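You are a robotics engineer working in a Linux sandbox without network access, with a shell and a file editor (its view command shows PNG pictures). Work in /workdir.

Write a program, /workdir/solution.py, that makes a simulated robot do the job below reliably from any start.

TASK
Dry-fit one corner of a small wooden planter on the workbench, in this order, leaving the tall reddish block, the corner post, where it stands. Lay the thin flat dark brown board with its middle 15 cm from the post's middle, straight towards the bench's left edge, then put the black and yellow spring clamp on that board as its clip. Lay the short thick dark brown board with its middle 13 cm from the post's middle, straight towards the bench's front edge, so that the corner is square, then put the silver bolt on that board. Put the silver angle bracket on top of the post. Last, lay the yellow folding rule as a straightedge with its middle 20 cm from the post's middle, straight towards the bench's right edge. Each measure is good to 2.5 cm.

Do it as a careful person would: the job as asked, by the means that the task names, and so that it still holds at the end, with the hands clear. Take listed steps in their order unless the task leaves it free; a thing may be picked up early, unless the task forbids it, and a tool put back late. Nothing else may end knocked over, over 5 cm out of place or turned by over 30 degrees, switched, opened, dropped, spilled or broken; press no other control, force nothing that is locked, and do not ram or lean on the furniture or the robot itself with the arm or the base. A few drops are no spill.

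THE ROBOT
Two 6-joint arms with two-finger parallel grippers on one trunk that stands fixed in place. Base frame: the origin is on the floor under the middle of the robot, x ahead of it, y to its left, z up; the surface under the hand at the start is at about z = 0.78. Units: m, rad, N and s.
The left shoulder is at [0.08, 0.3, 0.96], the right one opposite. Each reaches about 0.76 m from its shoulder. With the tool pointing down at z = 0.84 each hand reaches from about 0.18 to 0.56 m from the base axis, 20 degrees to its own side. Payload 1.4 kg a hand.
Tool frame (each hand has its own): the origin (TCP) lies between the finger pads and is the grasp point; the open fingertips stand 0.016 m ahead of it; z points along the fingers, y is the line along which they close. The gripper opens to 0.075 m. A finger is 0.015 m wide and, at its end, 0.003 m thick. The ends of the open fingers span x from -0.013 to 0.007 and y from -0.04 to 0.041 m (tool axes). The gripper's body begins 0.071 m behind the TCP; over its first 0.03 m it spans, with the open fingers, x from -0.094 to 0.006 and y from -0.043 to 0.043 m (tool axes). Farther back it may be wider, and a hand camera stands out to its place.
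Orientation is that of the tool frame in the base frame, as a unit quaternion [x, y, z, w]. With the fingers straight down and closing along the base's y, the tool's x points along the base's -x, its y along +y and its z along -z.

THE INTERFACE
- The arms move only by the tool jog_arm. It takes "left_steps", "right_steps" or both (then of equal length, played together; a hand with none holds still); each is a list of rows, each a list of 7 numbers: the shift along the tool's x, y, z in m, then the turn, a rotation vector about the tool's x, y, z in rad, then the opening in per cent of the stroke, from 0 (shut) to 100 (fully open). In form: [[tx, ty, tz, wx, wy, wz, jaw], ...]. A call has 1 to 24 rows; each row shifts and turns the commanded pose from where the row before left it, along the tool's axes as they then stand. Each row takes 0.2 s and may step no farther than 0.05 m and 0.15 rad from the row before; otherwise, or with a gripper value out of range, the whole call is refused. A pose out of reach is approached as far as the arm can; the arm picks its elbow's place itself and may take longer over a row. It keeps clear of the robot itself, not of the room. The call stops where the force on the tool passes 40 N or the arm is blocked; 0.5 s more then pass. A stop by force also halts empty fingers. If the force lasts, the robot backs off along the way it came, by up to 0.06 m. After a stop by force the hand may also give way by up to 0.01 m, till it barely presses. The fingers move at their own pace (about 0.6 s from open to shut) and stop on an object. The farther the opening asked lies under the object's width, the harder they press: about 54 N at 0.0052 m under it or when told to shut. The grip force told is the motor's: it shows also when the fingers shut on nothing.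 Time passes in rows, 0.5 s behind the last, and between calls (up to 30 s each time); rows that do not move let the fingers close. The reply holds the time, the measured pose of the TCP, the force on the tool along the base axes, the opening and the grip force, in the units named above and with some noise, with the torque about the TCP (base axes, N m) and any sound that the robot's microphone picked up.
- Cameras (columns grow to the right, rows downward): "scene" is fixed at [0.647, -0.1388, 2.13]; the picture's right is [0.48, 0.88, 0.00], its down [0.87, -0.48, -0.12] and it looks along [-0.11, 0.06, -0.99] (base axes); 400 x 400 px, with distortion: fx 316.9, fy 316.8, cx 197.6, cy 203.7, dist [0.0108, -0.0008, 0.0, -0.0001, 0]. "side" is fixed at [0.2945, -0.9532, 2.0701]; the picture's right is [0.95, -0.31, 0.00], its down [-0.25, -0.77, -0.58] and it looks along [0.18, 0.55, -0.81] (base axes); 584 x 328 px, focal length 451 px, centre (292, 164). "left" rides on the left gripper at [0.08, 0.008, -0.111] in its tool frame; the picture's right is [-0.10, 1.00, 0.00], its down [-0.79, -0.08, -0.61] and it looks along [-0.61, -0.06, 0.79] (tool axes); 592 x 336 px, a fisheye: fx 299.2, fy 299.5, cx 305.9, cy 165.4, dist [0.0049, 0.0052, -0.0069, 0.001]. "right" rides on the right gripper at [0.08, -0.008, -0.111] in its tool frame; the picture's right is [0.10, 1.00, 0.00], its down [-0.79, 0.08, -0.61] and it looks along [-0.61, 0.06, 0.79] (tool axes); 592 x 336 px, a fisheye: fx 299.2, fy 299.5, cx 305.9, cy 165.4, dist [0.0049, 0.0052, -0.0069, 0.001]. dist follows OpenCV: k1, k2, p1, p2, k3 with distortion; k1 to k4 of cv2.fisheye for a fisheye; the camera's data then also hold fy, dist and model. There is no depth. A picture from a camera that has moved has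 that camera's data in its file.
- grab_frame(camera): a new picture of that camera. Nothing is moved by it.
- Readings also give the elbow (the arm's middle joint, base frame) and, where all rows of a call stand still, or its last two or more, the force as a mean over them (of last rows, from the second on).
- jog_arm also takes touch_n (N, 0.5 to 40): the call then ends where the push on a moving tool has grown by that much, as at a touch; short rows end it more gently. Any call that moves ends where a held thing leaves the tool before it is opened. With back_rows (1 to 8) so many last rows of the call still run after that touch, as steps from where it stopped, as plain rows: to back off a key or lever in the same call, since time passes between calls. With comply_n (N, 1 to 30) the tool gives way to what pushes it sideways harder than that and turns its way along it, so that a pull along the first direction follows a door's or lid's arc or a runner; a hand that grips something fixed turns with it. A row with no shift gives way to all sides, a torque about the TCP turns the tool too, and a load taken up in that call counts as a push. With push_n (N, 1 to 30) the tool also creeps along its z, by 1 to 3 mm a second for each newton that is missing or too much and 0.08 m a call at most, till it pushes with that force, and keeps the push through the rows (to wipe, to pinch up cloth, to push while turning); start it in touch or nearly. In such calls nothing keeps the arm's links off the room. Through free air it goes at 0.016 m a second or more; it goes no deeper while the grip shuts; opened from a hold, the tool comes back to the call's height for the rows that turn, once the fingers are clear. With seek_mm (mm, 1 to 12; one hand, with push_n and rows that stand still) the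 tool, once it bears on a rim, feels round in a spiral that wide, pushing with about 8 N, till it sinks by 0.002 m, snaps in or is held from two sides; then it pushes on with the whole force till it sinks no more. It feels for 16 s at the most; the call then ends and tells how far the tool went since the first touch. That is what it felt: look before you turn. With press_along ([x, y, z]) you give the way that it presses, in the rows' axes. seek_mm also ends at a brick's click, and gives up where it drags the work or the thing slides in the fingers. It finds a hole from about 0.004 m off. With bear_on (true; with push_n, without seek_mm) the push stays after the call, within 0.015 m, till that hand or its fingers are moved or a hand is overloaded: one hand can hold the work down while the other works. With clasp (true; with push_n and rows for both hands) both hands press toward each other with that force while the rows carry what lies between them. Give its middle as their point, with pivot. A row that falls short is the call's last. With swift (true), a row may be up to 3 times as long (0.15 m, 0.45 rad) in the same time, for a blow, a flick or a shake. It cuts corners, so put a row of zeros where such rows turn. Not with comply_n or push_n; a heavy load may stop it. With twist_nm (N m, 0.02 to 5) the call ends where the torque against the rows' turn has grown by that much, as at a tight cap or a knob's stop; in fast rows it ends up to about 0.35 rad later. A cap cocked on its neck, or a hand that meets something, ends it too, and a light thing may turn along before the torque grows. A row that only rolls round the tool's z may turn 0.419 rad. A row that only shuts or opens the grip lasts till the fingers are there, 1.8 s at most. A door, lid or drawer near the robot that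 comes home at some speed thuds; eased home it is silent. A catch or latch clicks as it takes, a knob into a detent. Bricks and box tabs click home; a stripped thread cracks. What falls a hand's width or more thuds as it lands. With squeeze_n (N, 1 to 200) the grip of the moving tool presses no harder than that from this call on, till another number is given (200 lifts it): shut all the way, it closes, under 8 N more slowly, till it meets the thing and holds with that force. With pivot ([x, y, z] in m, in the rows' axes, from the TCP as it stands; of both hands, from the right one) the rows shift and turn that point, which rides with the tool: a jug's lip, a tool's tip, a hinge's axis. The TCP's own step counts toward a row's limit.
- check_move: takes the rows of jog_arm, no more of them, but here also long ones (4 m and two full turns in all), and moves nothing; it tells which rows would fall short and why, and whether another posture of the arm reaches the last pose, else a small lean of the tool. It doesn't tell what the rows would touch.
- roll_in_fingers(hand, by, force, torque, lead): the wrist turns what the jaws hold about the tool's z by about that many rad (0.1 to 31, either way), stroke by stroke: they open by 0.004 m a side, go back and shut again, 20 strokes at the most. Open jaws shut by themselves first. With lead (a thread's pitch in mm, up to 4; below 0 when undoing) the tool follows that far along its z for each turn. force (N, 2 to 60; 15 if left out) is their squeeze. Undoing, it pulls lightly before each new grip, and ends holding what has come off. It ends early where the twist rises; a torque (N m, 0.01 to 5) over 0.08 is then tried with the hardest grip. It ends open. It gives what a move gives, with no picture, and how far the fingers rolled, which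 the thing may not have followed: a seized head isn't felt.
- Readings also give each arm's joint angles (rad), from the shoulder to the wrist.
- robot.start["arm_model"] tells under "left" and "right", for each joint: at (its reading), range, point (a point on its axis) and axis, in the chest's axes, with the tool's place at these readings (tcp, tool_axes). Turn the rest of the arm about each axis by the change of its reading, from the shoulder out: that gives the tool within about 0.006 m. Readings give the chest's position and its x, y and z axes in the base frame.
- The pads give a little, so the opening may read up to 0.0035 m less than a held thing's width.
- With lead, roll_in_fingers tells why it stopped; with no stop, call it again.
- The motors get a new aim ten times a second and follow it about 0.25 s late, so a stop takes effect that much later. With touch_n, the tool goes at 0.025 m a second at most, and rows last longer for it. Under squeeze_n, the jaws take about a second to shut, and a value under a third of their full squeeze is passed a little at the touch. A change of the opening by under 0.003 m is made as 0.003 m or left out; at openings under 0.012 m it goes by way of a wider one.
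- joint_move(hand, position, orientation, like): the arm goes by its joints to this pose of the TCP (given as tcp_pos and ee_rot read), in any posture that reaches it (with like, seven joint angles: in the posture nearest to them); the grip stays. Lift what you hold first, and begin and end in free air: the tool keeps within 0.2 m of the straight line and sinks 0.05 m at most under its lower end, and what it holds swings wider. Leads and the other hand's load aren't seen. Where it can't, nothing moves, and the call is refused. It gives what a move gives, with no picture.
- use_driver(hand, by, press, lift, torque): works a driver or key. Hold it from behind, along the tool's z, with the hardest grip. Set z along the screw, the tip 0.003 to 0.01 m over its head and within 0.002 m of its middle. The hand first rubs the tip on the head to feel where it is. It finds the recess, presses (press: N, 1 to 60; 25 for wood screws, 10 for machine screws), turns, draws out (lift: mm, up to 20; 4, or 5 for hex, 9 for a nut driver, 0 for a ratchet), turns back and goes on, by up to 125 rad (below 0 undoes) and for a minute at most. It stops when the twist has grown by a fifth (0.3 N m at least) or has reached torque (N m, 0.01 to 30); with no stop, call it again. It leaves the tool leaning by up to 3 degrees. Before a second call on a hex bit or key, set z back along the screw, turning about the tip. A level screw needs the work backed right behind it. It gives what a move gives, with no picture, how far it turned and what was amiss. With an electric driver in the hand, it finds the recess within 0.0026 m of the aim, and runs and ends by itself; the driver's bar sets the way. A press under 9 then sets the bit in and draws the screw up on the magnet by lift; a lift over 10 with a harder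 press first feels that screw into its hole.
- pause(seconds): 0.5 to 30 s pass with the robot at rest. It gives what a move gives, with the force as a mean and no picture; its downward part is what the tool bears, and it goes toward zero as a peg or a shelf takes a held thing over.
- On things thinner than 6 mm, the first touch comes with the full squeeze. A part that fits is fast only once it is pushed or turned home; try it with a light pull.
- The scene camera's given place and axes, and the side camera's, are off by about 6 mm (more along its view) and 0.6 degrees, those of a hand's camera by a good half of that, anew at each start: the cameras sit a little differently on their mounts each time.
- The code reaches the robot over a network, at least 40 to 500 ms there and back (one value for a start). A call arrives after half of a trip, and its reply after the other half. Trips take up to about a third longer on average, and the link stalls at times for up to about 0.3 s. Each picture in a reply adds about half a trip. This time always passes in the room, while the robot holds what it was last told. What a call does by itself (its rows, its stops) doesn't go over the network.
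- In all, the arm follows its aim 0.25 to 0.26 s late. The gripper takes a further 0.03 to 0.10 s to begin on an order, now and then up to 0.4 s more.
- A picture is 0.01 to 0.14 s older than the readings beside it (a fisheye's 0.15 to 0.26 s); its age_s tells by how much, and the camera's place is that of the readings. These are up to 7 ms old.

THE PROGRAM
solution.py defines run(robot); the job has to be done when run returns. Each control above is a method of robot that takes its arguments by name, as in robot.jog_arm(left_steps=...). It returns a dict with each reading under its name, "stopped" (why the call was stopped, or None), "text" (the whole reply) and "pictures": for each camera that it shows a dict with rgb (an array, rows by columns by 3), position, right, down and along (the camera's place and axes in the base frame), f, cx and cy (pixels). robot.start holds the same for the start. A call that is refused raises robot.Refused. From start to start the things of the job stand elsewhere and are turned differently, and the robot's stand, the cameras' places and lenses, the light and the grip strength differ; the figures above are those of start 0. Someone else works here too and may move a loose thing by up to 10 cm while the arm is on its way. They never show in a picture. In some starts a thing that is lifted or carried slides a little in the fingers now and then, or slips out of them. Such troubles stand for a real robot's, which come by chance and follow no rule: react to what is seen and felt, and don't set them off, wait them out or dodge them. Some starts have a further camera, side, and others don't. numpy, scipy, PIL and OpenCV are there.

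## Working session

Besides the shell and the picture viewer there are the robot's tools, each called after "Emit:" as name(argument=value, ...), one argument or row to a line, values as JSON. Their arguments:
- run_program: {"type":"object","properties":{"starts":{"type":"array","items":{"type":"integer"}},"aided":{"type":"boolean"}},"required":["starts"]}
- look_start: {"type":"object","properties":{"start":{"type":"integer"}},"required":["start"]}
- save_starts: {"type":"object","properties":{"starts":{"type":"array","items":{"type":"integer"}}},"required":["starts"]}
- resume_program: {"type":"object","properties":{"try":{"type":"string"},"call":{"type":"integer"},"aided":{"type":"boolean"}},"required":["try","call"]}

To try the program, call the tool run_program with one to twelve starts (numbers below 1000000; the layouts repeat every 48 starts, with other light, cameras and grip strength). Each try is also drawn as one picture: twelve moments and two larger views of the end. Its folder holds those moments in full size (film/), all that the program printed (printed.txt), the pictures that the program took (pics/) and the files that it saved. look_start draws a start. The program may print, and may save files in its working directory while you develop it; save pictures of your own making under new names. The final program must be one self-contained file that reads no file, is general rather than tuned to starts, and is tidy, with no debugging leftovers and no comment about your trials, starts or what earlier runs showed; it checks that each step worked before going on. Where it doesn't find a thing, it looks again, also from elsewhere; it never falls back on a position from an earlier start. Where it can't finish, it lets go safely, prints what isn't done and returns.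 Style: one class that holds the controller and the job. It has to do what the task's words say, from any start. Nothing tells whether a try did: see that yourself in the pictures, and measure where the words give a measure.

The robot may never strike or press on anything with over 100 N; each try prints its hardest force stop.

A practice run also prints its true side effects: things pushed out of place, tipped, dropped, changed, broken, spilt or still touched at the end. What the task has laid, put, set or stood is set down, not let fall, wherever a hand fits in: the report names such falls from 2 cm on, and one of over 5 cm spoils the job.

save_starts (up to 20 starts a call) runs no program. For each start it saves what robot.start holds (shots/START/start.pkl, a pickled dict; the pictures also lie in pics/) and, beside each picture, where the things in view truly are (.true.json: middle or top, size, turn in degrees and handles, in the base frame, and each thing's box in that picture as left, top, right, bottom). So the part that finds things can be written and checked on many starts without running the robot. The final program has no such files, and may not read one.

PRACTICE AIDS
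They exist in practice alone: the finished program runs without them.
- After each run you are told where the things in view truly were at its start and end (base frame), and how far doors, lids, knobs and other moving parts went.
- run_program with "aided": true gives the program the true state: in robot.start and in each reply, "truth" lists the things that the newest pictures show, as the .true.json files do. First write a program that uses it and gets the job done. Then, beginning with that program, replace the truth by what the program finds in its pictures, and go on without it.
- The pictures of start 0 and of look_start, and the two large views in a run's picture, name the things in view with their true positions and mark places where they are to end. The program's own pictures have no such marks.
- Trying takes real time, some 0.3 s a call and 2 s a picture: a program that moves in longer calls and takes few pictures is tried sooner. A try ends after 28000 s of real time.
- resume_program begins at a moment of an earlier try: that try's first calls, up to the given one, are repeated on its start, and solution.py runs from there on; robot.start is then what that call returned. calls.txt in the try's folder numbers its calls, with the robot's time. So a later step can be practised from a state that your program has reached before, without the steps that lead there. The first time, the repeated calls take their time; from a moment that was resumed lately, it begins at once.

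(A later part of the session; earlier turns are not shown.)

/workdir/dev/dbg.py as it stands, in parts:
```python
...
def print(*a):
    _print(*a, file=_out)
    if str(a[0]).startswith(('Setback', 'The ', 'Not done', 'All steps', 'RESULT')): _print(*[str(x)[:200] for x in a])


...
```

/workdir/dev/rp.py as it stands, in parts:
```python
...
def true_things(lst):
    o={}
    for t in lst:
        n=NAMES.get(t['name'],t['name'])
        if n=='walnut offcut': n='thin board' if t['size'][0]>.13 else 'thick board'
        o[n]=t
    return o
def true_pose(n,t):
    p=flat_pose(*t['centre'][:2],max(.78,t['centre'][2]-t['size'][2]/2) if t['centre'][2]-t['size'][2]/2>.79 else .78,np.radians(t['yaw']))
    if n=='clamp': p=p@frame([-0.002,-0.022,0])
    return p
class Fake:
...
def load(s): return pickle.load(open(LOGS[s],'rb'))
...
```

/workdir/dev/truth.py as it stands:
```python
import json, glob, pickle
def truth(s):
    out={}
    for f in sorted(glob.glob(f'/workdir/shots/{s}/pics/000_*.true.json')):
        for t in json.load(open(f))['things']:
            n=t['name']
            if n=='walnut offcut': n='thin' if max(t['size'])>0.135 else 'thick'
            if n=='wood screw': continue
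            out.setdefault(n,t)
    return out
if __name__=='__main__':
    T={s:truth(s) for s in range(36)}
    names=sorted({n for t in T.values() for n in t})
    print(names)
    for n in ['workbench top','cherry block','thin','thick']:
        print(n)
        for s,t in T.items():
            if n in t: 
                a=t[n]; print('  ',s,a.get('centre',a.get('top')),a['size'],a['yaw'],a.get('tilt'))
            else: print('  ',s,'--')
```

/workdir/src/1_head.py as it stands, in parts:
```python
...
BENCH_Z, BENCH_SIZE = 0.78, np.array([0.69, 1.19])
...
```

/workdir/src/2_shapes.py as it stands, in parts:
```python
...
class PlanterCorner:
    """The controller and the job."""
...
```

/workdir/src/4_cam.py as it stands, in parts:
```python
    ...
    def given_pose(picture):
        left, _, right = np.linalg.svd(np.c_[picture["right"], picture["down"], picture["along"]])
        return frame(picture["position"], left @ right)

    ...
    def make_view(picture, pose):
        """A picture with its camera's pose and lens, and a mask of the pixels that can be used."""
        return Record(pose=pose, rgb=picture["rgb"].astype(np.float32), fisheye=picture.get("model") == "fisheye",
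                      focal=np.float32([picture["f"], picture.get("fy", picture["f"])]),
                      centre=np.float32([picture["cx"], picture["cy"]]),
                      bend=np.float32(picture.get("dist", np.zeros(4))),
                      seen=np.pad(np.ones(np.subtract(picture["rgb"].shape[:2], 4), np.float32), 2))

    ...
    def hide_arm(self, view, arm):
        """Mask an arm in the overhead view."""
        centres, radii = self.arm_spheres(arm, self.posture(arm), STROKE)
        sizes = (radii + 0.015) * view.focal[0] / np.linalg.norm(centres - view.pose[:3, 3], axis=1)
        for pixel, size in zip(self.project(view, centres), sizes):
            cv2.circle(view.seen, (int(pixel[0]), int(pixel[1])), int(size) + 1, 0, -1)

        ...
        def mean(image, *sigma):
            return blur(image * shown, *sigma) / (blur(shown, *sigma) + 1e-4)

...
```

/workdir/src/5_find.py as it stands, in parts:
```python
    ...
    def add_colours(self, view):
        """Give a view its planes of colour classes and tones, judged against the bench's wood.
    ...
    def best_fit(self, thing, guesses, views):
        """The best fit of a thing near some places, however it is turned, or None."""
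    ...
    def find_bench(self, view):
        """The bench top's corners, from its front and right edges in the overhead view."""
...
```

```bash
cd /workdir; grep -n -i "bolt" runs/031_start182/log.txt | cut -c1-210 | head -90
```

```text
7:[3 17s]    adopt bolt 0.55/1.00 (-217 492 -116d)
8:[3 17s] survey thin *(5 -2 1d) post*(-12 -13 1d) thick*(4 1 1d) rule*(5 4 0d) clamp(3 1 0d) brack(1 1 0d) bolt(-217 492 -116d)
22:[30 99s]    rival bolt 0.51 (1 0 3d)
23:[30 99s]    adopt bolt 0.51/1.00 (1 0 3d)
24:[30 99s] sweep  thin *(3 -4 1d) post*(-10 -11 0d) thick*(2 -1 1d) rule*(3 2 0d) clamp*(1 -1 0d) brack*(-1 0 1d) bolt*(1 0 3d) S [-14. -12.   1.   2.]
25:[33 134s] survey thin *(4 -4 1d) post*(4 1 0d) thick*(3 -1 1d) rule*(3 2 0d) clamp*(1 -1 0d) brack*(-1 0 1d) bolt*(1 1 3d)
50:[55 180s] survey thin *(4 -4 1d) post*(4 1 0d) thick*(3 -1 1d) rule*(3 2 0d) clamp*(2 -5 0d) brack*(-1 0 1d) bolt*(1 1 3d)
71:[79 235s] survey thin *(1 -4 1d) post*(4 1 0d) thick*(3 -1 1d) rule*(3 2 0d) clamp*(2 -5 0d) brack*(-1 0 1d) bolt*(1 1 3d)
89:[97 280s] survey thin *(0 -5 1d) post*(4 1 0d) thick*(3 -1 1d) rule*(3 2 0d) clamp*(2 -5 0d) brack*(-1 0 1d) bolt*(1 1 3d)
119:[124 339s] survey thin *(0 -5 1d) post*(4 1 0d) thick*(3 -1 1d) rule*(3 2 0d) clamp*(2 -6 0d) brack*(-1 0 1d) bolt*(1 1 3d)
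138:[145 393s]    track bolt change 0.051 score 0.35/1.00
139:[145 393s]    rival bolt 0.55 (-218 490 -116d)
140:[145 393s]    adopt bolt 0.55/1.00 (-218 490 -116d)
141:[145 393s] survey thin *(0 -5 1d) post*(4 1 0d) thick*(3 -1 1d) rule*(3 2 0d) clamp*(2 -6 0d) brack*(-1 0 1d) bolt(-218 490 -116d)
143:[148 402s]    fit bolt 0.80/1.00 was (-245 504 -113d) now (-245 504 -113d)
144:[148 402s]    inspect bolt 1 0.80/1.00 (-245 504 -113d)
145:[148 402s]    adopt bolt 0.80/1.00 (-245 504 -113d)
166:[168 446s] survey thin *(0 -5 1d) post*(4 1 0d) thick*(-0 -1 0d) rule*(3 2 0d) clamp*(2 -6 0d) brack*(-1 0 1d) bolt*(-245 504 -113d)
167:[168 446s] PICK bolt left w10 open44 tilt30 slant0 cost3.3 at [0.315 0.41  0.798] entry [0.    0.    0.035]
169:[171 456s]    fit bolt 0.41/1.00 was (-245 504 -113d) now (-248 508 -116d)
176:Setback: the fingers didn't get hold of the bolt
179:[182 475s]    adopt bolt 0.55/1.00 (-218 490 -116d)
180:[182 475s] survey thin *(0 -5 1d) post*(4 1 0d) thick*(-0 -1 0d) rule*(3 2 0d) clamp*(2 -6 0d) brack*(-1 0 1d) bolt(-218 490 -116d)
182:[185 482s]    fit bolt 0.80/1.00 was (-243 505 -114d) now (-243 505 -114d)
183:[185 482s]    inspect bolt 1 0.80/1.00 (-243 505 -114d)
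184:[185 482s]    adopt bolt 0.80/1.00 (-243 505 -114d)
185:[185 482s] PICK bolt left w10 open50 tilt30 slant17 cost5.6 at [0.314 0.411 0.798] entry [0.    0.    0.035]
187:[188 489s]    fit bolt 0.15/1.00 was (-243 505 -114d) now (-235 491 -115d)
188:Setback: the bolt isn't before the fingers
189:[192 496s]    adopt bolt 0.56/1.00 (-218 489 -116d)
190:[192 496s] survey thin *(0 -5 1d) post*(4 1 0d) thick*(-0 -1 0d) rule*(3 2 0d) clamp*(2 -6 0d) brack*(-1 0 1d) bolt(-218 489 -116d)
192:[195 504s]    fit bolt 0.80/1.00 was (-243 506 -114d) now (-243 506 -114d)
193:[195 504s]    inspect bolt 1 0.80/1.00 (-243 506 -114d)
194:[195 504s]    adopt bolt 0.80/1.00 (-243 506 -114d)
195:[195 504s] PICK bolt left w10 open50 tilt30 slant17 cost5.6 at [0.314 0.413 0.798] entry [0.    0.    0.035]
197:[198 510s]    fit bolt 0.15/1.00 was (-243 506 -114d) now (-236 495 -114d)
198:Setback: the bolt isn't before the fingers
199:[202 516s]    adopt bolt 0.55/1.00 (-218 490 -116d)
200:[202 516s] survey thin *(0 -5 1d) post*(4 1 0d) thick*(-0 -1 0d) rule*(3 2 0d) clamp*(2 -6 0d) brack*(-1 0 1d) bolt(-218 490 -116d)
202:[205 524s]    fit bolt 0.81/1.00 was (-244 505 -113d) now (-244 505 -113d)
203:[205 524s]    inspect bolt 1 0.81/1.00 (-244 505 -113d)
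204:[205 524s]    adopt bolt 0.81/1.00 (-244 505 -113d)
205:[205 524s] PICK bolt left w10 open50 tilt30 slant17 cost5.7 at [0.313 0.411 0.798] entry [0.    0.    0.035]
207:[208 531s]    fit bolt 0.15/1.00 was (-244 505 -113d) now (-236 491 -114d)
208:Setback: the bolt isn't before the fingers
209:[212 537s]    adopt bolt 0.56/1.00 (-217 489 -116d)
210:[212 537s] survey thin *(0 -5 1d) post*(4 1 0d) thick*(-0 -1 0d) rule*(3 2 0d) clamp*(2 -6 0d) brack*(-1 0 1d) bolt(-217 489 -116d)
212:[215 545s]    fit bolt 0.82/1.00 was (-243 505 -113d) now (-243 505 -113d)
213:[215 545s]    inspect bolt 1 0.82/1.00 (-243 505 -113d)
214:[215 545s]    adopt bolt 0.82/1.00 (-243 505 -113d)
215:[215 545s] PICK bolt left w10 open50 tilt30 slant17 cost5.7 at [0.314 0.412 0.798] entry [0.    0.    0.035]
217:[218 552s]    fit bolt 0.14/1.00 was (-243 505 -113d) now (-234 495 -115d)
218:Setback: the bolt isn't before the fingers
219:[222 558s]    adopt bolt 0.55/1.00 (-217 489 -116d)
220:[222 558s] survey thin *(0 -5 1d) post*(4 1 0d) thick*(-0 -1 0d) rule*(3 2 0d) clamp*(2 -6 0d) brack*(-1 0 1d) bolt(-217 489 -116d)
222:[225 567s]    fit bolt 0.78/1.00 was (-244 505 -112d) now (-244 505 -112d)
223:[225 567s]    inspect bolt 1 0.78/1.00 (-244 505 -112d)
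224:[225 567s]    adopt bolt 0.78/1.00 (-244 505 -112d)
225:[225 567s] PICK bolt left w10 open50 tilt30 slant17 cost5.7 at [0.313 0.411 0.798] entry [0.    0.    0.035]
227:[228 574s]    fit bolt 0.12/1.00 was (-244 505 -112d) now (-235 494 -114d)
228:Setback: the bolt isn't before the fingers
229:[232 580s]    adopt bolt 0.55/1.00 (-217 490 -116d)
230:[232 580s] survey thin *(0 -5 1d) post*(4 1 0d) thick*(-0 -1 0d) rule*(3 2 0d) clamp*(2 -6 0d) brack*(-1 0 1d) bolt(-217 490 -116d)
232:[235 589s]    fit bolt 0.81/1.00 was (-244 505 -113d) now (-244 505 -113d)
233:[235 589s]    inspect bolt 1 0.81/1.00 (-244 505 -113d)
234:[235 589s]    adopt bolt 0.81/1.00 (-244 505 -113d)
235:[235 589s] PICK bolt left w10 open50 tilt30 slant17 cost5.7 at [0.313 0.411 0.798] entry [0.    0.    0.035]
237:[238 597s]    fit bolt 0.16/1.00 was (-244 505 -113d) now (-236 491 -114d)
238:Setback: the bolt isn't before the fingers
239:[242 602s]    adopt bolt 0.55/1.00 (-217 489 -116d)
240:[242 602s] survey thin *(0 -5 1d) post*(4 1 0d) thick*(-0 -1 0d) rule*(3 2 0d) clamp*(2 -6 0d) brack*(-1 0 1d) bolt(-217 489 -116d)
242:[245 612s]    fit bolt 0.80/1.00 was (-244 504 -112d) now (-244 504 -112d)
243:[245 612s]    inspect bolt 1 0.80/1.00 (-244 504 -112d)
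244:[245 612s]    adopt bolt 0.80/1.00 (-244 504 -112d)
245:[245 612s] PICK bolt left w10 open50 tilt30 slant17 cost5.7 at [0.313 0.41  0.798] entry [0.    0.    0.035]
247:[248 619s]    fit bolt 0.16/1.00 was (-244 504 -112d) now (-235 491 -113d)
248:Setback: the bolt isn't before the fingers
249:[252 625s]    adopt bolt 0.56/1.00 (-217 489 -116d)
250:[252 625s] survey thin *(0 -5 1d) post*(4 1 0d) thick*(-0 -1 0d) rule*(3 2 0d) clamp*(2 -6 0d) brack*(-1 0 1d) bolt(-217 489 -116d)
252:[255 636s]    fit bolt 0.78/1.00 was (-244 507 -114d) now (-244 507 -114d)
253:[255 636s]    inspect bolt 1 0.78/1.00 (-244 507 -114d)
254:[255 636s]    adopt bolt 0.78/1.00 (-244 507 -114d)
255:[255 636s] PICK bolt left w10 open50 tilt30 slant17 cost5.6 at [0.314 0.413 0.798] entry [0.    0.    0.035]
257:[258 643s]    fit bolt 0.14/1.00 was (-244 507 -114d) now (-235 494 -114d)
258:Setback: the bolt isn't before the fingers
259:[262 648s]    adopt bolt 0.55/1.00 (-217 489 -116d)
260:[262 648s] survey thin *(0 -5 1d) post*(4 1 0d) thick*(-0 -1 0d) rule*(3 2 0d) clamp*(2 -6 0d) brack*(-1 0 1d) bolt(-217 489 -116d)
262:[265 659s]    fit bolt 0.78/1.00 was (-244 504 -112d) now (-244 504 -112d)
263:[265 659s]    inspect bolt 1 0.78/1.00 (-244 504 -112d)
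264:[265 659s]    adopt bolt 0.78/1.00 (-244 504 -112d)
```

```bash
cd /workdir && cat src/5_find.py
```

```text
    # ------------------------------------------------------------------ finding things

    def add_colours(self, view):
        """Give a view its planes of colour classes and tones, judged against the bench's wood.
        Wood pales in bright light, so silver is judged against wood of the same brightness."""
        rgb = blur(view.rgb, 0.8 if view.fisheye else 0.45)
        tones, spots = np.log(rgb + 8), self.cells[::8, ::8].reshape(-1, 3)
        pixels = self.project(view, spots[self.on_bench(spots, 0.02)])
        shown = sample(view.seen, pixels) > 0.9
        wood = np.median(sample(tones, pixels)[shown] if shown.sum() > 50 else tones[view.seen > 0], 0)
        red, green, blue = np.moveaxis(tones - wood, -1, 0)
        warm, cold = red - green, blue - (red + green) / 2
        levels, greys = sample(np.dstack([green, cold - warm]), pixels)[shown].T
        alike = {level: greys[(np.abs(levels - level) < 0.1) & (greys > -0.15)] for level in np.arange(0.15, 1.5, 0.1)}
        paling = [(0, 0)] + [(level, max(np.median(values), 0)) for level, values in alike.items() if len(values) > 25]
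        grey = cold - warm - np.interp(green, *np.transpose(paling))
        view.planes = np.dstack([
            ramp(warm - 0.1 * green, 0.16, 0.28) * ramp(green, -0.2, -0.6) * ramp(cold + 0.1 * green, -0.55, -0.4),
            ramp(warm, 0.08, 0.22) * ramp(cold, -0.05, -0.2),
            ramp(-cold - 1.5 * np.maximum(warm, 0), 0.12, 0.4),
            ramp(green, -0.3, -0.8) * ramp(cold - warm, -0.05, 0.2),
            np.clip(grey / 0.35, -0.2, 2) * ramp(green, -1.6, -1.0)]).astype(np.float32)
        view.tones, view.reach = tones, None

    @staticmethod
    def layers(view, reach):
        """A view's colour classes, the run of its edges and its wealth of detail, for a given reach in pixels."""
        if reach != view.reach:
            down, right = np.gradient(blur(view.tones, reach / 4) * max(reach / 2, 1), axis=(0, 1))
            xx, yy, xy = (blur((a * b).mean(2), reach / 2.5) for a, b in ((right, right), (down, down), (right, down)))
            run = np.dstack([xx - yy, 2 * xy]) / (xx + yy + 0.02 ** 2)[..., None]
            down, right = np.gradient(view.tones[..., 1])
            xx, yy, xy = (blur(a * b, max(reach / 2, 1.6)) for a, b in ((right, right), (down, down), (right, down)))
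            details = np.log(xx + yy - np.hypot(xx - yy, 2 * xy) + 0.012 ** 2) / 2
            view.reach, view.layers = reach, (blur(view.planes, reach / 2.2), run, details)
        return view.layers

    def visible_part(self, view, thing, pose):
        """Where in a view no other thing stands before a thing at this pose, or shows its own outline."""
        mask, eye = view.seen.copy(), view.pose[:3, 3]
        for other in self.things.values():
            if other is not thing and other.pose is not None:
                top, rise = other.pose[2, 3] + other.shape.size[2], other.pose[2, 3] - pose[2, 3]
                nearer = np.linalg.norm((other.pose[:3, 3] - eye)[:2]) < np.linalg.norm((pose[:3, 3] - eye)[:2])
                before = top > pose[2, 3] + 0.005 and (nearer or rise > 0.005)
                for part, _ in other.shape.parts * bool(before or view.fisheye):
                    self.blot(mask, view, carry(other.pose, part), 2 * view.fisheye, before)
        return mask

    def outline_match(self, view, mask, shape, poses, width):
        """For many poses, how well a shape's outline shows in a view, and the share of it in sight."""
        edges, eyes = shape.edges, carry(inverse(poses), [view.pose[:3, 3]])[:, 0]
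        facing = [eyes @ normals.T > (edges.points * normals).sum(1) for normals in (edges.first, edges.second)]
        lines = ((eyes - shape.size * [0, 0, 0.5]) @ SIGHT_LINES.T).argmax(1)
        which, spot = np.nonzero((facing[0] != facing[1]) & shape.edges_shown[lines])
        rays = edges.points[spot] - eyes[which]
        across = np.cross(edges.steps[spot], rays)
        lengths = np.linalg.norm(across, axis=1) / (rays * rays).sum(1)
        across = unit(across) * np.sign((across * (edges.first + edges.second)[spot]).sum(1, keepdims=True))
        pixel = np.linalg.norm(eyes[0]) / view.focal[0]
        reach = max(round(width / pixel), 1.3)
        planes, run, details = self.layers(view, reach)
        rays, across = (np.einsum("nij,nj->ni", poses[which, :3, :3], way) for way in (rays, across))
        inner, outer = (self.project(view, view.pose[:3, 3] + rays + way * pixel * across) for way in (-reach, reach))
        step = (sample(planes, inner) - sample(planes, outer))[np.arange(len(spot)), edges.colours[spot]]
        x, y = unit(outer - inner).T
        along = (sample(run, (inner + outer) / 2) * np.c_[x * x - y * y, 2 * x * y]).sum(1)
        weights = lengths * sample(mask, inner) * sample(mask, outer)
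        total, in_sight, matched = (np.bincount(which, value, len(poses)) for value in
                                    (lengths, weights, weights * (0.55 * np.clip(step, -1, 1) + 0.45 * along)))
        match = matched / (in_sight + 0.1 * total)
        if len(shape.marks) and view.fisheye:
            pixels = self.project(view, carry(poses, shape.marks.reshape(-1, 3))).reshape(len(poses), -1, 7, 2)
            detail, shown = sample(details, pixels), sample(mask, pixels).min(-1) * shape.marks_shown[lines]
            marked = np.tanh(1.3 * (detail[..., 0] - np.sort(detail[..., 1:])[..., -2]))
            match += 0.65 * (marked * np.abs(marked) * shown).sum(1) / (shown.sum(1) + 2.5)
        return match, in_sight / total

    def floor_under(self, thing, points):
        """The height of what a thing rests on at some places."""
        base = self.things.get(STEPS.get(thing.name))
        if base is None or base.pose is None:
            return np.full(points.shape[:-1], BENCH_Z)
        local = (points - base.pose[:3, 3]) @ base.pose[:3, :2]
        return BENCH_Z + base.shape.size[2] * (np.abs(local) < base.shape.size[:2] / 2 + 0.004).all(-1)

    def fit(self, thing, shape, guess, views, span, any_turn=False, firmness=0.0, par=0.15):
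        """Move a thing from a guess, by up to `span`, till its outline fits some views best. What is out of
        sight counts as matching at par. With firmness, it takes better proof to turn it away from the guess."""
        skin, radius = carry(guess, shape.skin), np.hypot(*shape.size[:2]) / 2
        views = [view for view in views if sample(view.seen, self.project(view, skin)).any()] or views[:1]
        masks = [self.visible_part(view, thing, guess) for view in views]

        def rate(places, width):
            match, sight = np.swapaxes([self.outline_match(view, mask, shape, flat_pose(*places.T), width)
                                        for view, mask in zip(views, masks)], 0, 1)
            gain = ((match - par) * sight).sum(0) - firmness * (places[:, 3] - yaw_of(guess)) ** 2
            return gain, (match * sight).sum(0) / (sight.sum(0) + 1e-6), sight.max(0)

        def best_of(groups, width):
            gains = np.array([rate(places, width)[0] for places in groups])
            return groups[np.arange(len(groups)), gains.argmax(1)], gains.max(1)

        step = 0.005 if span > 0.01 else 0.003
        shifts = np.arange(-round(span / step), round(span / step) + 1) * step
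        turns = np.arange(0, shape.period, min(1.3 * step / radius, 0.2)) if any_turn else shifts / radius
        best = np.outer(turns, [0, 0, 0, 1]) + [*guess[:3, 3], yaw_of(guess)]
        best, gains = best_of(best[:, None] + block(shifts, shifts, (0,), (0,)), 0.8 * step)
        gains[(gains < np.roll(gains, 1)) | (gains < np.roll(gains, -1))] -= 0.05
        best = best[np.argsort(-gains)[:5 if any_turn else 2]]
        while step > 0.0006:
            step /= 2
            near = np.arange(-2, 3) * step
            best, gains = best_of(best[:, None] + block(near, near, (0,), near / radius), max(step, 0.002))
            best = best[np.argsort(-gains)[:(len(best) + 1) // 2]]
        gain, score, sight = rate(best[:1], 0.002)
        return Record(shape=shape, pose=flat_pose(*best[0]), score=score[0], sight=sight[0], gain=gain[0])

    def likely_places(self, thing, views, floor, allowed, count):
        """Where the views show a thing's colour, in a patch of its size that no other thing explains."""
        shape = thing.shapes[0]
        spots = self.cells[::2, ::2] + [0, 0, floor - BENCH_Z + shape.skin[:, 2].mean()]
        shown, weight = 0, 0.2
        for view in views:
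            free = view.seen.copy()
            for other in self.bodies(thing.name):
                if other.name in self.things and other.pose[2, 3] + other.shape.size[2] > floor + 0.003:
                    self.blot(free, view, carry(other.pose, other.shape.skin), 1)
            pixels = self.project(view, spots)
            shown += sample(view.planes[..., shape.parts[-1][1]].clip(0, 1) * free, pixels)
            weight += sample(view.seen, pixels)
        shown, cell = shown / weight, 2 * MAP_CELL
        shown -= cv2.morphologyEx(shown, cv2.MORPH_OPEN, np.ones((1, int(1.7 * shape.size[0] / cell) | 1)))
        sigma = np.sqrt(shape.size[0] * shape.size[1]) / 4 / cell
        strength = (blur(shown, sigma) - 0.7 * blur(shown, 2.5 * sigma)) * allowed(spots)
        for _ in range(count):
            peak = np.unravel_index(strength.argmax(), strength.shape)
            if strength[peak] > 0.01:
                strength *= np.linalg.norm(spots - spots[peak], axis=2) > max(0.3 * shape.size[0], 0.03)
                yield flat_pose(*spots[peak][:2], floor, 0)

    def search(self, thing, views):
        """The best fit of a thing anywhere on the bench or on the thing that it belongs on."""
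        base, guesses = self.things.get(STEPS.get(thing.name)), [] if thing.pose is None else [thing.pose]
        wanted = (4 if thing.name in SEATS else 7) + 2 * len(thing.misses)
        for some in (views[:count] for count in {1, len(views)}):
            places = list(self.likely_places(thing, some, BENCH_Z, self.in_work_area, wanted))
            if base and base.pose is not None and thing.touched:
                places += self.likely_places(thing, some, base.pose[2, 3] + base.shape.size[2],
                                             lambda spots: self.floor_under(thing, spots) > BENCH_Z, 1)
            guesses += [place for place in places if all(gap_between(place, guess) > 0.012 for guess in guesses)]
        return self.best_fit(thing, guesses, views)

    def best_fit(self, thing, guesses, views):
        """The best fit of a thing near some places, however it is turned, or None."""
        fits = [self.fit(thing, shape, guess, views, 0.024, True)
                for guess in guesses for shape in thing.shapes[:None if thing.upset else 1]]
        others = [other for other in self.bodies(thing.name) if other.name in self.things]
        fits = [found for found in fits if found.sight > 0.25 and not self.overlaps(found, others)
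                and abs(self.floor_under(thing, found.pose[:3, 3]) - found.pose[2, 3]) < 0.005]
        if not fits:
            return None
        best = max(fits, key=lambda found: found.score + 0.05 * (found.shape is thing.shape)
                   - 0.15 * self.overlaps(found, self.clutter) - 0.05 * self.times_missed(thing, found.pose))
        par = max(0.65 * best.score, 0.15)
        best = self.fit(thing, best.shape, best.pose, views, 0.0, par=par)
        for _ in range(2):
            refit = self.fit(thing, best.shape, best.pose, views, 0.024, par=par)
            best = max(best, refit, key=lambda found: found.gain)
        return best

    @staticmethod
    def times_missed(thing, pose):
        """How often a thing was looked for at a place in vain."""
        return sum(gap_between(pose, miss) < 0.025 for miss in thing.misses)

    def in_work_area(self, points):
        return self.on_bench(points, -0.005) & (points[..., 0] < self.bench[0][0] + 0.49) & (points[..., 1] < 0.5)

    def find_bench(self, view):
        """The bench top's corners, from its front and right edges in the overhead view."""
        tones = blur(np.log(view.rgb + 8), 0.7)
        middles = block(np.arange(0.54, 0.79, 0.004), np.arange(-0.1, 0.25, 0.004), (BENCH_Z,))
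        score = 0
        for outward in -np.eye(2):
            line = (outward / 2 + np.outer(np.linspace(-0.48, 0.48, 60), outward[::-1])) * BENCH_SIZE
            inner, outer = (self.project(view, middles[:, None] + np.c_[line + way * outward, np.zeros(60)])
                            for way in (-0.005, 0.005))
            step = np.tanh((sample(tones, inner) - sample(tones, outer)) @ [1, 0, -1] / 0.2)
            score = score + (step * sample(view.seen, inner) * sample(view.seen, outer)).mean(1)
        middle = middles[score.argmax(), :2] + 0.012
        self.bench = middle - BENCH_SIZE / 2, middle + BENCH_SIZE / 2

    def overlaps(self, found, others):
        """Whether a fit takes up room that other things hold."""
        core = carry(found.pose, (found.shape.skin + found.shape.boxes.mean((0, 1))) / 2)
        return self.clearance(core[None], others)[0] < 0.001

    def find_clutter(self, view):
        """Boxes round whatever else stands on the bench."""
        marked = view.planes[..., [WALNUT, CHERRY, BLACK]].max(2) * view.seen
        for thing in self.things.values():
            if thing.pose is not None:
                self.blot(marked, view, carry(thing.pose, thing.shape.skin), 2)
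        marked = (sample(marked, self.project(view, self.cells)) > 0.4) & self.on_bench(self.cells, 0.03)
        marked = cv2.morphologyEx(np.uint8(marked), cv2.MORPH_CLOSE, np.ones((7, 7)))
        self.clutter = []
        for outline in cv2.findContours(marked, cv2.RETR_EXTERNAL, cv2.CHAIN_APPROX_SIMPLE)[0]:
            middle, size, angle = cv2.minAreaRect(outline[:, 0, ::-1].astype(np.float32) * MAP_CELL)
            if max(size) > 0.05:
                half = np.divide(size, 2) + 0.004
                self.clutter.append(self.crate(flat_pose(*(middle + MAP_ORIGIN), BENCH_Z, np.radians(angle)),
                                               (*-half, 0), (*half, 0.1 if min(size) > 0.03 else 0.01)))
```

```bash
cd /workdir && cat dev/sc.py; cd dev; python sc.py 031_start182 145 148 171 188; ls ../view | head -3
```

```text
# usage: sc.py run call... : crops of the logged pictures (1-based call numbers)
from rp import *
st,calls=pickle.load(open(f'/workdir/runs/{sys.argv[1]}/log.pkl','rb')); ims=[]
for c in sys.argv[2:]:
    r=calls[int(c)-1][2]; (cam,p),=r['pictures'].items(); im=p['rgb']
    if cam=='scene':
        v=PlanterCorner.make_view(p,PlanterCorner.given_pose(p)); o=np.int32(PlanterCorner.project(v,np.array([.55,.05,.78])))
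        im=cv2.resize(im[max(o[1]-75,0):o[1]+75,max(o[0]-125,0):o[0]+125],None,fx=3,fy=3,interpolation=cv2.INTER_CUBIC)
    ims.append(label(im,c))
tile(ims,2)
m.png
m1.png
s144.png
```

View /workdir/view/m.png

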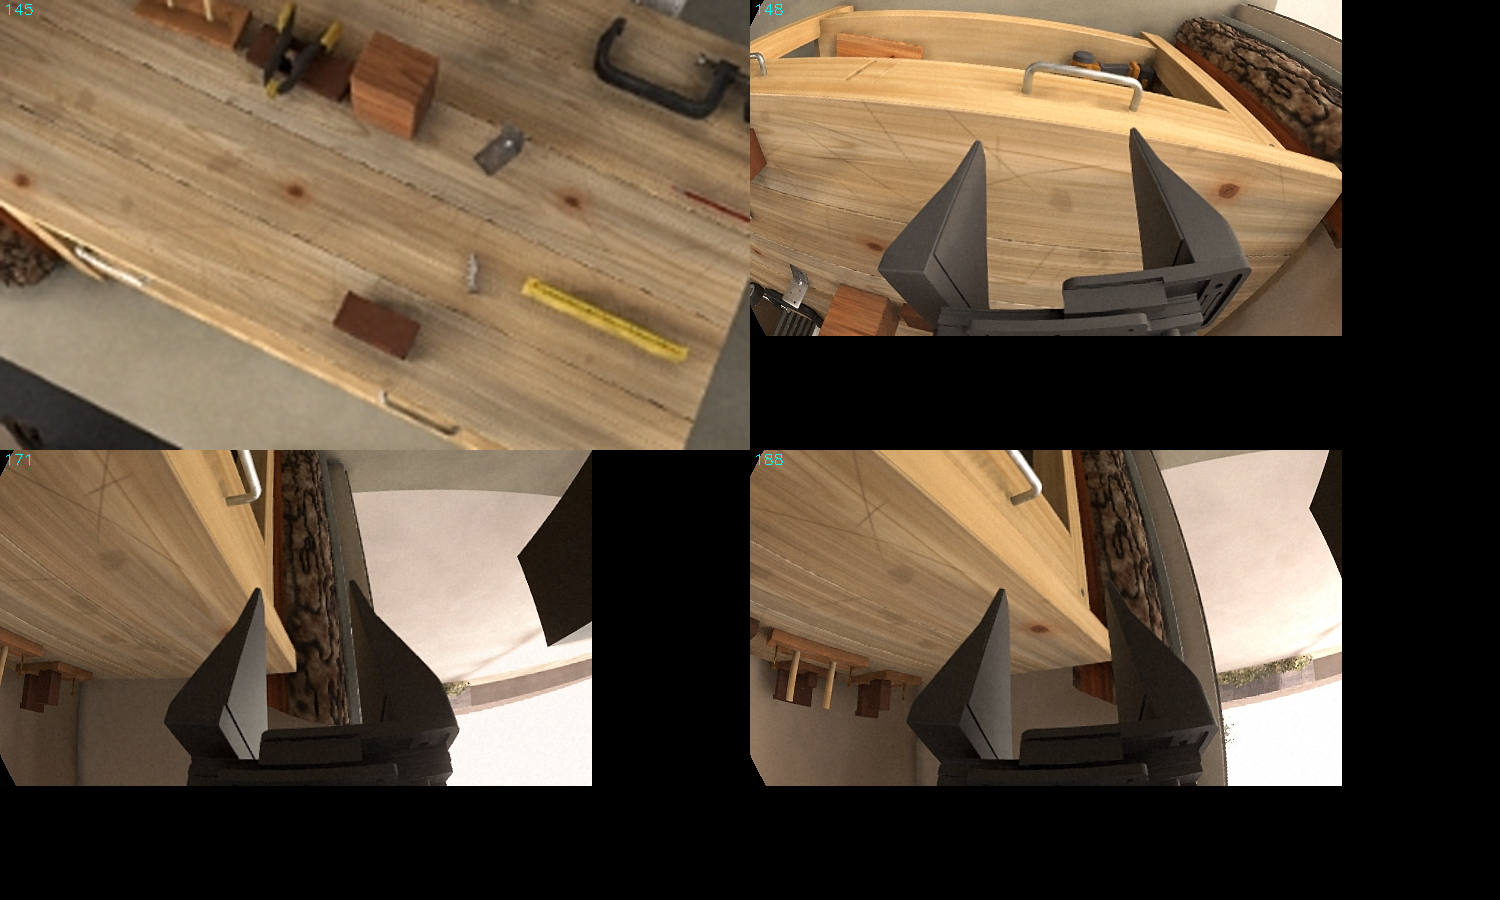

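```bash
cd /workdir; cat dev/s3.py; cat dev/s1.py; cat dev/rp.py; ls shots | wc -l
```

```text
from rp import *
from truth import truth
import os
job=None; E={}
def variant(self,view,edges,wa,wb,gap=.005):
    tones = blur(np.log(view.rgb + 8), 0.7)
    middles = block(np.arange(0.54, 0.79, 0.004), np.arange(-0.1, 0.25, 0.004), (BENCH_Z,))
    score = 0
    for outward in np.array(edges):
        line = (outward / 2 + np.outer(np.linspace(-0.48, 0.48, 60), outward[::-1])) * BENCH_SIZE
        inner, outer = (self.project(view, middles[:, None] + np.c_[line + way * outward, np.zeros(60)]) for way in (-gap, gap))
        step = sample(tones, inner) - sample(tones, outer)
        score = score + ((wa*np.tanh(step @ [1, 0, -1] / 0.2) + wb*np.tanh(np.abs(step).mean(-1) / 0.3)) * sample(view.seen, inner) * sample(view.seen, outer)).mean(1)
    return middles[score.argmax(), :2]
S=sorted(int(s) for s in os.listdir('/workdir/shots') if s.isdigit())
A=[(-1,0),(0,-1),(1,0),(0,1)]
for s in S:
    st=pickle.load(open(f'/workdir/shots/{s}/start.pkl','rb')); T=truth(s)
    if 'workbench top' not in T:
        T=next((t for t in (truth(k) for k in S if k%48==s%48) if 'workbench top' in t),None)
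        if T is None: continue
    if job is None: job=PlanterCorner(Fake(st))
    job.robot.start=job.reply=st
    v=job.make_view(st['pictures']['scene'],job.given_pose(st['pictures']['scene']))
    for a in job.arms.values(): job.hide_arm(v,a)
    for k,a in {'2w':(A[:2],1,0),'4w':(A,1,0),'4e':(A,0,1),'4we':(A,1,1),'4we7':(A,1,1,.007)}.items(): E.setdefault(k,[]).append((s,*(variant(job,v,*a)-T['workbench top']['top'][:2])*1e3))
for k,e in E.items():
    e=np.array(e); m=np.median(e[:,1:],0); print(k,len(e),'median',m.round(0),'sd',e[:,1:].std(0).round(0),[tuple(map(int,r)) for r in e if np.abs(r[1:]-m).max()>24])
# first-picture perception on saved starts
from rp import *
import json,copy
from truth import truth
K={'post':'cherry block','thin board':'thin','thick board':'thick','rule':'folding rule','clamp':'spring clamp','bracket':'angle bracket','bolt':'bolt'}
job=None; ims=[]
for s in map(int,sys.argv[1:]):
    st=pickle.load(open(f'/workdir/shots/{s}/start.pkl','rb'))
    if job is None: job=PlanterCorner(Fake(st))
    job.robot.start=job.reply=st; job.clutter=[]
    for t in job.things.values(): t.pose=None; t.checked=False
    v=job.make_view(st['pictures']['scene'],job.given_pose(st['pictures']['scene']))
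    for a in job.arms.values(): job.hide_arm(v,a)
    job.find_bench(v); job.add_colours(v); T=truth(s); line='%d'%s
    if 'workbench top' in T:
        e=(job.bench[0]+job.bench[1])/2-T['workbench top']['top'][:2]
        if np.abs(e).max()>.03: line+=' BENCH %s'%e.round(3)
    for n,t in job.things.items():
        f=job.search(t,[v]); job.adopt(t,f,.5)
        if K[n] not in T: continue
        tp=true_pose(n,T[K[n]]); vis=sample(v.seen,job.project(v,carry(tp,t.shape.skin))).mean()
        bad=f is None or gap_between(f.pose,tp)>.035
        if vis>.7 and (bad or f.score<(.5 if n not in SEATS else .25)): line+=' %s%s %.2f'%('WRONG ' if bad else '',n,f.score if f else 0)
    if ' ' in line: print(line,flush=True)
    spots=job.cells[::3,::3]; c=job.project(v,np.array([.55,0,.78])); x,y=np.int32(c)
    ims.append(label(np.pad(v.rgb,((100,100),(100,100),(0,0)))[y+100-70:y+100+70,x+100-100:x+100+100],s))
tile(ims,5,'/workdir/view/s%s.png'%sys.argv[1])
import glob, pickle, numpy as np, cv2, sys
sys.path.insert(0,'/workdir/dev')
src=''.join(open(f).read() for f in sorted(glob.glob('/workdir/src/[0-9]_*.py')))
exec(compile(src,'prog','exec'))
LOGS={int(p.split('start')[1].split('/')[0]):p for p in sorted(glob.glob('/workdir/runs/00[67]_start*/log.pkl'))}
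NAMES={'cherry block':'post','spring clamp':'clamp','angle bracket':'bracket','folding rule':'rule','bolt':'bolt'}
def true_things(lst):
    o={}
    for t in lst:
        n=NAMES.get(t['name'],t['name'])
        if n=='walnut offcut': n='thin board' if t['size'][0]>.13 else 'thick board'
        o[n]=t
    return o
def true_pose(n,t):
    p=flat_pose(*t['centre'][:2],max(.78,t['centre'][2]-t['size'][2]/2) if t['centre'][2]-t['size'][2]/2>.79 else .78,np.radians(t['yaw']))
    if n=='clamp': p=p@frame([-0.002,-0.022,0])
    return p
class Fake:
    Refused=RuntimeError
    def __init__(s,start): s.start=start; s.q=[]
    def pause(s,**k): return s.q.pop(0)
    grab_frame=pause
def load(s): return pickle.load(open(LOGS[s],'rb'))
def tile(ims,cols,path='/workdir/view/m.png'):
    H=max(i.shape[0] for i in ims); W=max(i.shape[1] for i in ims); rows=(len(ims)+cols-1)//cols
    out=np.zeros((rows*H,cols*W,3),np.uint8)
    for k,i in enumerate(ims): out[k//cols*H:k//cols*H+i.shape[0],k%cols*W:k%cols*W+i.shape[1]]=np.clip(i,0,255)
    cv2.imwrite(path,out[:,:,::-1])
def label(im,t):
    im=np.ascontiguousarray(np.clip(im,0,255).astype(np.uint8)); cv2.putText(im,str(t),(3,14),0,0.5,(0,255,255),1); return im
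def draw(job,view,im,sc=1,off=(0,0),things=None):
    for th in things or job.bodies():
        if th.pose is None: continue
        if hasattr(th.shape,'parts'):
            e=th.shape.edges; eye=carry(inverse(th.pose),[view.pose[:3,3]])[0]
            rim=(((eye-e.points)*e.first).sum(1)>0)!=(((eye-e.points)*e.second).sum(1)>0)
            for p in (job.project(view,carry(th.pose,e.points[rim]))+.5-off)*sc: 
                if np.abs(p).max()<5000: cv2.circle(im,(int(p[0]),int(p[1])),1,(0,255,0),-1)
        else:
            P=(job.project(view,carry(th.pose,block(*th.shape.boxes[0].T)))+.5-off)*sc
            cv2.polylines(im,[cv2.convexHull(np.int32(P))],True,(255,0,255),1)
def err(n,pose,t):
    tp=true_pose(n,t); d=pose[:3,3]-tp[:3,3]; per=np.pi if n not in('clamp','bracket','bolt') else 2*np.pi
    return d[0]*1e3,d[1]*1e3,np.degrees((yaw_of(pose)-yaw_of(tp)+per/2)%per-per/2)
def scene0(s):
    st,calls=load(s); job=PlanterCorner(Fake(st)); T=true_things(st['truth'])
    pics=[c[2]['pictures']['scene'] for c in calls if c[0]=='grab_frame' and c[1]['camera']=='scene']
    v=job.make_view(pics[0],job.overhead); v.rgb=(v.rgb+pics[1]['rgb'])/2
    job.find_bench(v); job.add_colours(v); job.read_scene(v)
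    return st,calls,job,T,v
def hand_views(st,calls,job,verbose=False):
    for side,arm in job.arms.items(): job.find_seat(arm,st['pictures'][side])
    out=[]; last=None
    for i,c in enumerate(calls):
        if c[0]=='grab_frame' and c[1]['camera']!='scene':
            arm=job.arms[c[1]['camera']]; play=PLAY[arm.side]
            job.calibration[play], job.doubt[play], job.doubt[:, play] = 0, 0, 0
            job.doubt[play, play] = np.diag(SPREAD[play] ** 2)
            job.robot.q=[calls[i-1][2],c[2]]
            v=job.look(arm); v.side=arm.side; v.truth=true_things(c[2].get('truth',[])); v.play=job.calibration[play].copy(); v.q=job.read_joints(arm); out.append(v)
    return out
_job=None
def cached(s):
    global _job
    if _job is None: _job=PlanterCorner(Fake(load(0)[0]))
    job=_job; bench,V,poses,T=pickle.load(open(f'/tmp/cal{s}.pkl','rb')); job.bench=bench
    V=[Record(**w) for w in V]
    for w in V: job.add_colours(w)
    for n,p in poses.items(): job.things[n].pose=p; job.things[n].shape=job.things[n].shapes[0]
    # map -> truth similarity from planks
    ns=('post','thin board','thick board','rule')
    A=np.array([complex(*poses[n][:2,3]) for n in ns]); B=np.array([complex(*T[n]['centre'][:2]) for n in ns])
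    k=np.vdot(B-B.mean(),A-A.mean())/np.vdot(B-B.mean(),B-B.mean())
    def tp(n,t):
        p=true_pose(n,t); z=(complex(*p[:2,3])-B.mean())*k+A.mean()
        return flat_pose(z.real,z.imag,p[2,3],yaw_of(p)+np.angle(k))
    return job,V,T,tp
def lerr(pose,tp,per=2*np.pi):
    d=(inverse(tp)@pose)
    return '%4.0f %4.0f %4.0f'%(d[0,3]*1e3,d[1,3]*1e3,np.degrees((yaw_of(d)+per/2)%per-per/2))
def crop(job,v,centre,things,r=45,sc=2,planes=None):
    p=job.project(v,centre); o=np.int32(p)-r
    src=v.rgb if planes is None else planes
    im=cv2.warpAffine(src,np.float32([[sc,0,(.5-o[0])*sc-.5],[0,sc,(.5-o[1])*sc-.5]]),(2*r*sc,2*r*sc),flags=cv2.INTER_CUBIC)
    im=label(im,'')
    if things: draw(job,v,im,sc,o,things)
    return im
81
```

```bash
cd /workdir && cat > dev/s6.py <<'E'
# in logged runs: the true front edge in the program's frame vs. the estimate; and how near things lie to the edge
from rp import *
from truth import truth
import os
S=sorted(int(s) for s in os.listdir('/workdir/shots') if s.isdigit()); job=None; E=[]; M=[]
K={'post':'cherry block','thin board':'thin','thick board':'thick','rule':'folding rule','clamp':'spring clamp','bracket':'angle bracket','bolt':'bolt'}
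for s in S:
    st=pickle.load(open(f'/workdir/shots/{s}/start.pkl','rb')); T=truth(s)
    B=next((t['workbench top'] for t in (truth(k) for k in S if k%48==s%48) if 'workbench top' in t),None)
    if B is None: continue
    if job is None: job=PlanterCorner(Fake(st))
    job.robot.start=job.reply=st
    v=job.make_view(st['pictures']['scene'],job.given_pose(st['pictures']['scene']))
    for a in job.arms.values(): job.hide_arm(v,a)
    job.find_bench(v); job.add_colours(v)
    for t in job.things.values(): t.pose=None
    th=job.things['post']; f=job.best_fit(th,[true_pose('post',T['cherry block'])],[v]); off=f.pose[:2,3]-T['cherry block']['centre'][:2]
    lo=np.array(B['top'][:2])-BENCH_SIZE/2
    E.append((s,*(job.bench[0]-off-lo)*1e3))
    M.append((s%48,*min(((T[k]['centre'][0]-lo[0])*1e3,n) for n,k in K.items() if k in T),min((T[k]['centre'][1]-lo[1])*1e3 for n,k in K.items() if k in T)))
E=np.array(E); print(len(E),'mean',E[:,1:].mean(0).round(1),'sd',E[:,1:].std(0).round(1),'min',E[:,1:].min(0).round(),'max',E[:,1:].max(0).round())
print(sorted({(round(m[1]),m[0],m[2]) for m in M})[:10]); print(sorted({(round(m[3]),m[0]) for m in M})[:5])
E
cd dev; OMP_NUM_THREADS=1 timeout 560 python s6.py
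```

```text
79 mean [-1.9  0.6] sd [11.1  3.8] min [-38.  -8.] max [55. 13.]
[(-3, 32, 'rule'), (3, 22, 'rule'), (5, 12, 'rule'), (5, 34, 'rule'), (12, 6, 'thin board'), (13, 29, 'rule'), (13, 35, 'rule'), (18, 14, 'thin board'), (19, 23, 'thin board'), (22, 36, 'thin board')]
[(63, 28), (67, 14), (78, 22), (80, 20), (82, 0)]
```

```bash
cd /workdir/dev && cat > s7.py <<'E'
from rp import *
from truth import truth
import os
job=None; R=[]
for p in sorted(glob.glob('/workdir/runs/0[1-3]*_start*/log.pkl')):
    s=int(p.split('start')[1].split('/')[0])
    st,calls=pickle.load(open(p,'rb')); T=true_things(st.get('truth',[]))
    for c in calls[:40]: T={**true_things(c[2].get('truth',[]) or []),**T}
    if 'workbench top' not in T or 'post' not in T: continue
    pics=[c[2] for c in calls if c[0]=='grab_frame' and c[1]['camera']=='scene']
    if len(pics)<2 or 'right_joint angles' not in calls[0][2]: continue
    if job is None: job=PlanterCorner(Fake(st))
    job.reply=calls[0][2]; P=pics[0]['pictures']['scene']
    v=job.make_view(P,job.given_pose(P)); v.rgb=(v.rgb+pics[1]['pictures']['scene']['rgb'])/2
    for a in job.arms.values(): job.hide_arm(v,a)
    job.find_bench(v); job.add_colours(v)
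    for t in job.things.values(): t.pose=None
    f=job.best_fit(job.things['post'],[true_pose('post',T['post'])],[v]); off=f.pose[:2,3]-T['post']['centre'][:2]
    B=T['workbench top']; lo=np.array(B['top'][:2])-BENCH_SIZE/2
    m=min((round((T[n]['centre'][0]+off[0]-job.bench[0][0])*1e3),n) for n in job.things if n in T)
    R.append((s,*((job.bench[0]-off-lo)*1e3).round(),m,B['size'],B['top']))
E=np.array([r[1:3] for r in R]); print(len(E),E.mean(0),E.std(0),E.min(0),E.max(0))
for r in sorted(R,key=lambda r:r[3])[:10]: print(r)
print([r[:3] for r in R if abs(r[1])>12])
E
OMP_NUM_THREADS=1 timeout 560 python s7.py
```

```text
71 [-1.30985915  1.14084507] [7.59649947 3.62423678] [-37.  -6.] [7. 9.]
(34, np.float64(3.0), np.float64(3.0), (2, 'rule'), [1.19, 0.69], [0.66, 0.11, 0.78])
(166, np.float64(1.0), np.float64(-2.0), (2, 'rule'), [1.19, 0.69], [0.61, 0.11, 0.78])
(22, np.float64(-0.0), np.float64(-3.0), (3, 'rule'), [1.19, 0.69], [0.61, 0.11, 0.78])
(12, np.float64(2.0), np.float64(0.0), (3, 'rule'), [1.19, 0.69], [0.71, 0.11, 0.78])
(32, np.float64(-6.0), np.float64(0.0), (3, 'rule'), [1.19, 0.69], [0.71, 0.16, 0.78])
(214, np.float64(-1.0), np.float64(2.0), (4, 'rule'), [1.19, 0.69], [0.61, 0.11, 0.78])
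(35, np.float64(5.0), np.float64(-4.0), (8, 'rule'), [1.19, 0.69], [0.66, 0.11, 0.78])
(29, np.float64(5.0), np.float64(6.0), (8, 'rule'), [1.19, 0.69], [0.61, 0.11, 0.78])
(110, np.float64(4.0), np.float64(9.0), (14, 'thin board'), [1.19, 0.69], [0.71, 0.06, 0.78])
(14, np.float64(1.0), np.float64(3.0), (17, 'thin board'), [1.19, 0.69], [0.71, 0.06, 0.78])
[(3, np.float64(-37.0), np.float64(-6.0)), (20, np.float64(-29.0), np.float64(1.0)), (182, np.float64(-26.0), np.float64(1.0))]
```

```bash
cd /workdir/dev && sed -i "s/R.append((s,\*((job.bench\[0\]-off-lo)\*1e3).round(),m,B\['size'\],B\['top'\]))/R.append((s,*((job.bench[0]-off-lo)*1e3).round(),m,((np.array(P['position'])[:2]-lo)*1e3).round(),round(P['position'][2],2)))/" s7.py && cat >> s7.py <<'E'
print()
for r in sorted({(int(r[4][0]),int(r[1]),r[0],r[5]) for r in R})[:24]: print(r)
print(sorted({(int(r[4][1]),int(r[2]),r[0]) for r in R})[:8])
E
OMP_NUM_THREADS=1 timeout 560 python s7.py | tail -26
```

```text
(-192, -37, 3, np.float64(2.09))
(-162, -29, 20, np.float64(2.06))
(-161, -26, 182, np.float64(2.06))
(-116, -10, 4, np.float64(2.07))
(-103, -10, 16, np.float64(2.06))
(-80, -9, 62, np.float64(2.12))
(-62, 4, 27, np.float64(2.1))
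(-52, 1, 81, np.float64(2.06))
(-45, -2, 2, np.float64(2.07))
(-2, 3, 148, np.float64(2.14))
(58, -5, 102, np.float64(2.15))
(101, 1, 10, np.float64(2.15))
(120, 1, 57, np.float64(2.12))
(131, 5, 29, np.float64(2.16))
(144, -1, 9, np.float64(2.11))
(149, -6, 212, np.float64(2.14))
(163, 0, 22, np.float64(2.03))
(167, 5, 35, np.float64(2.15))
(174, -1, 24, np.float64(2.11))
(179, 4, 1, np.float64(2.14))
(189, -5, 54, np.float64(2.17))
(264, 1, 166, np.float64(2.04))
(265, -5, 23, np.float64(2.09))
(267, -1, 75, np.float64(2.13))
[(136, -2, 166), (139, -3, 22), (154, -1, 6), (168, 3, 23), (187, -2, 7), (196, 9, 110), (204, 3, 15), (206, 2, 21)]
```

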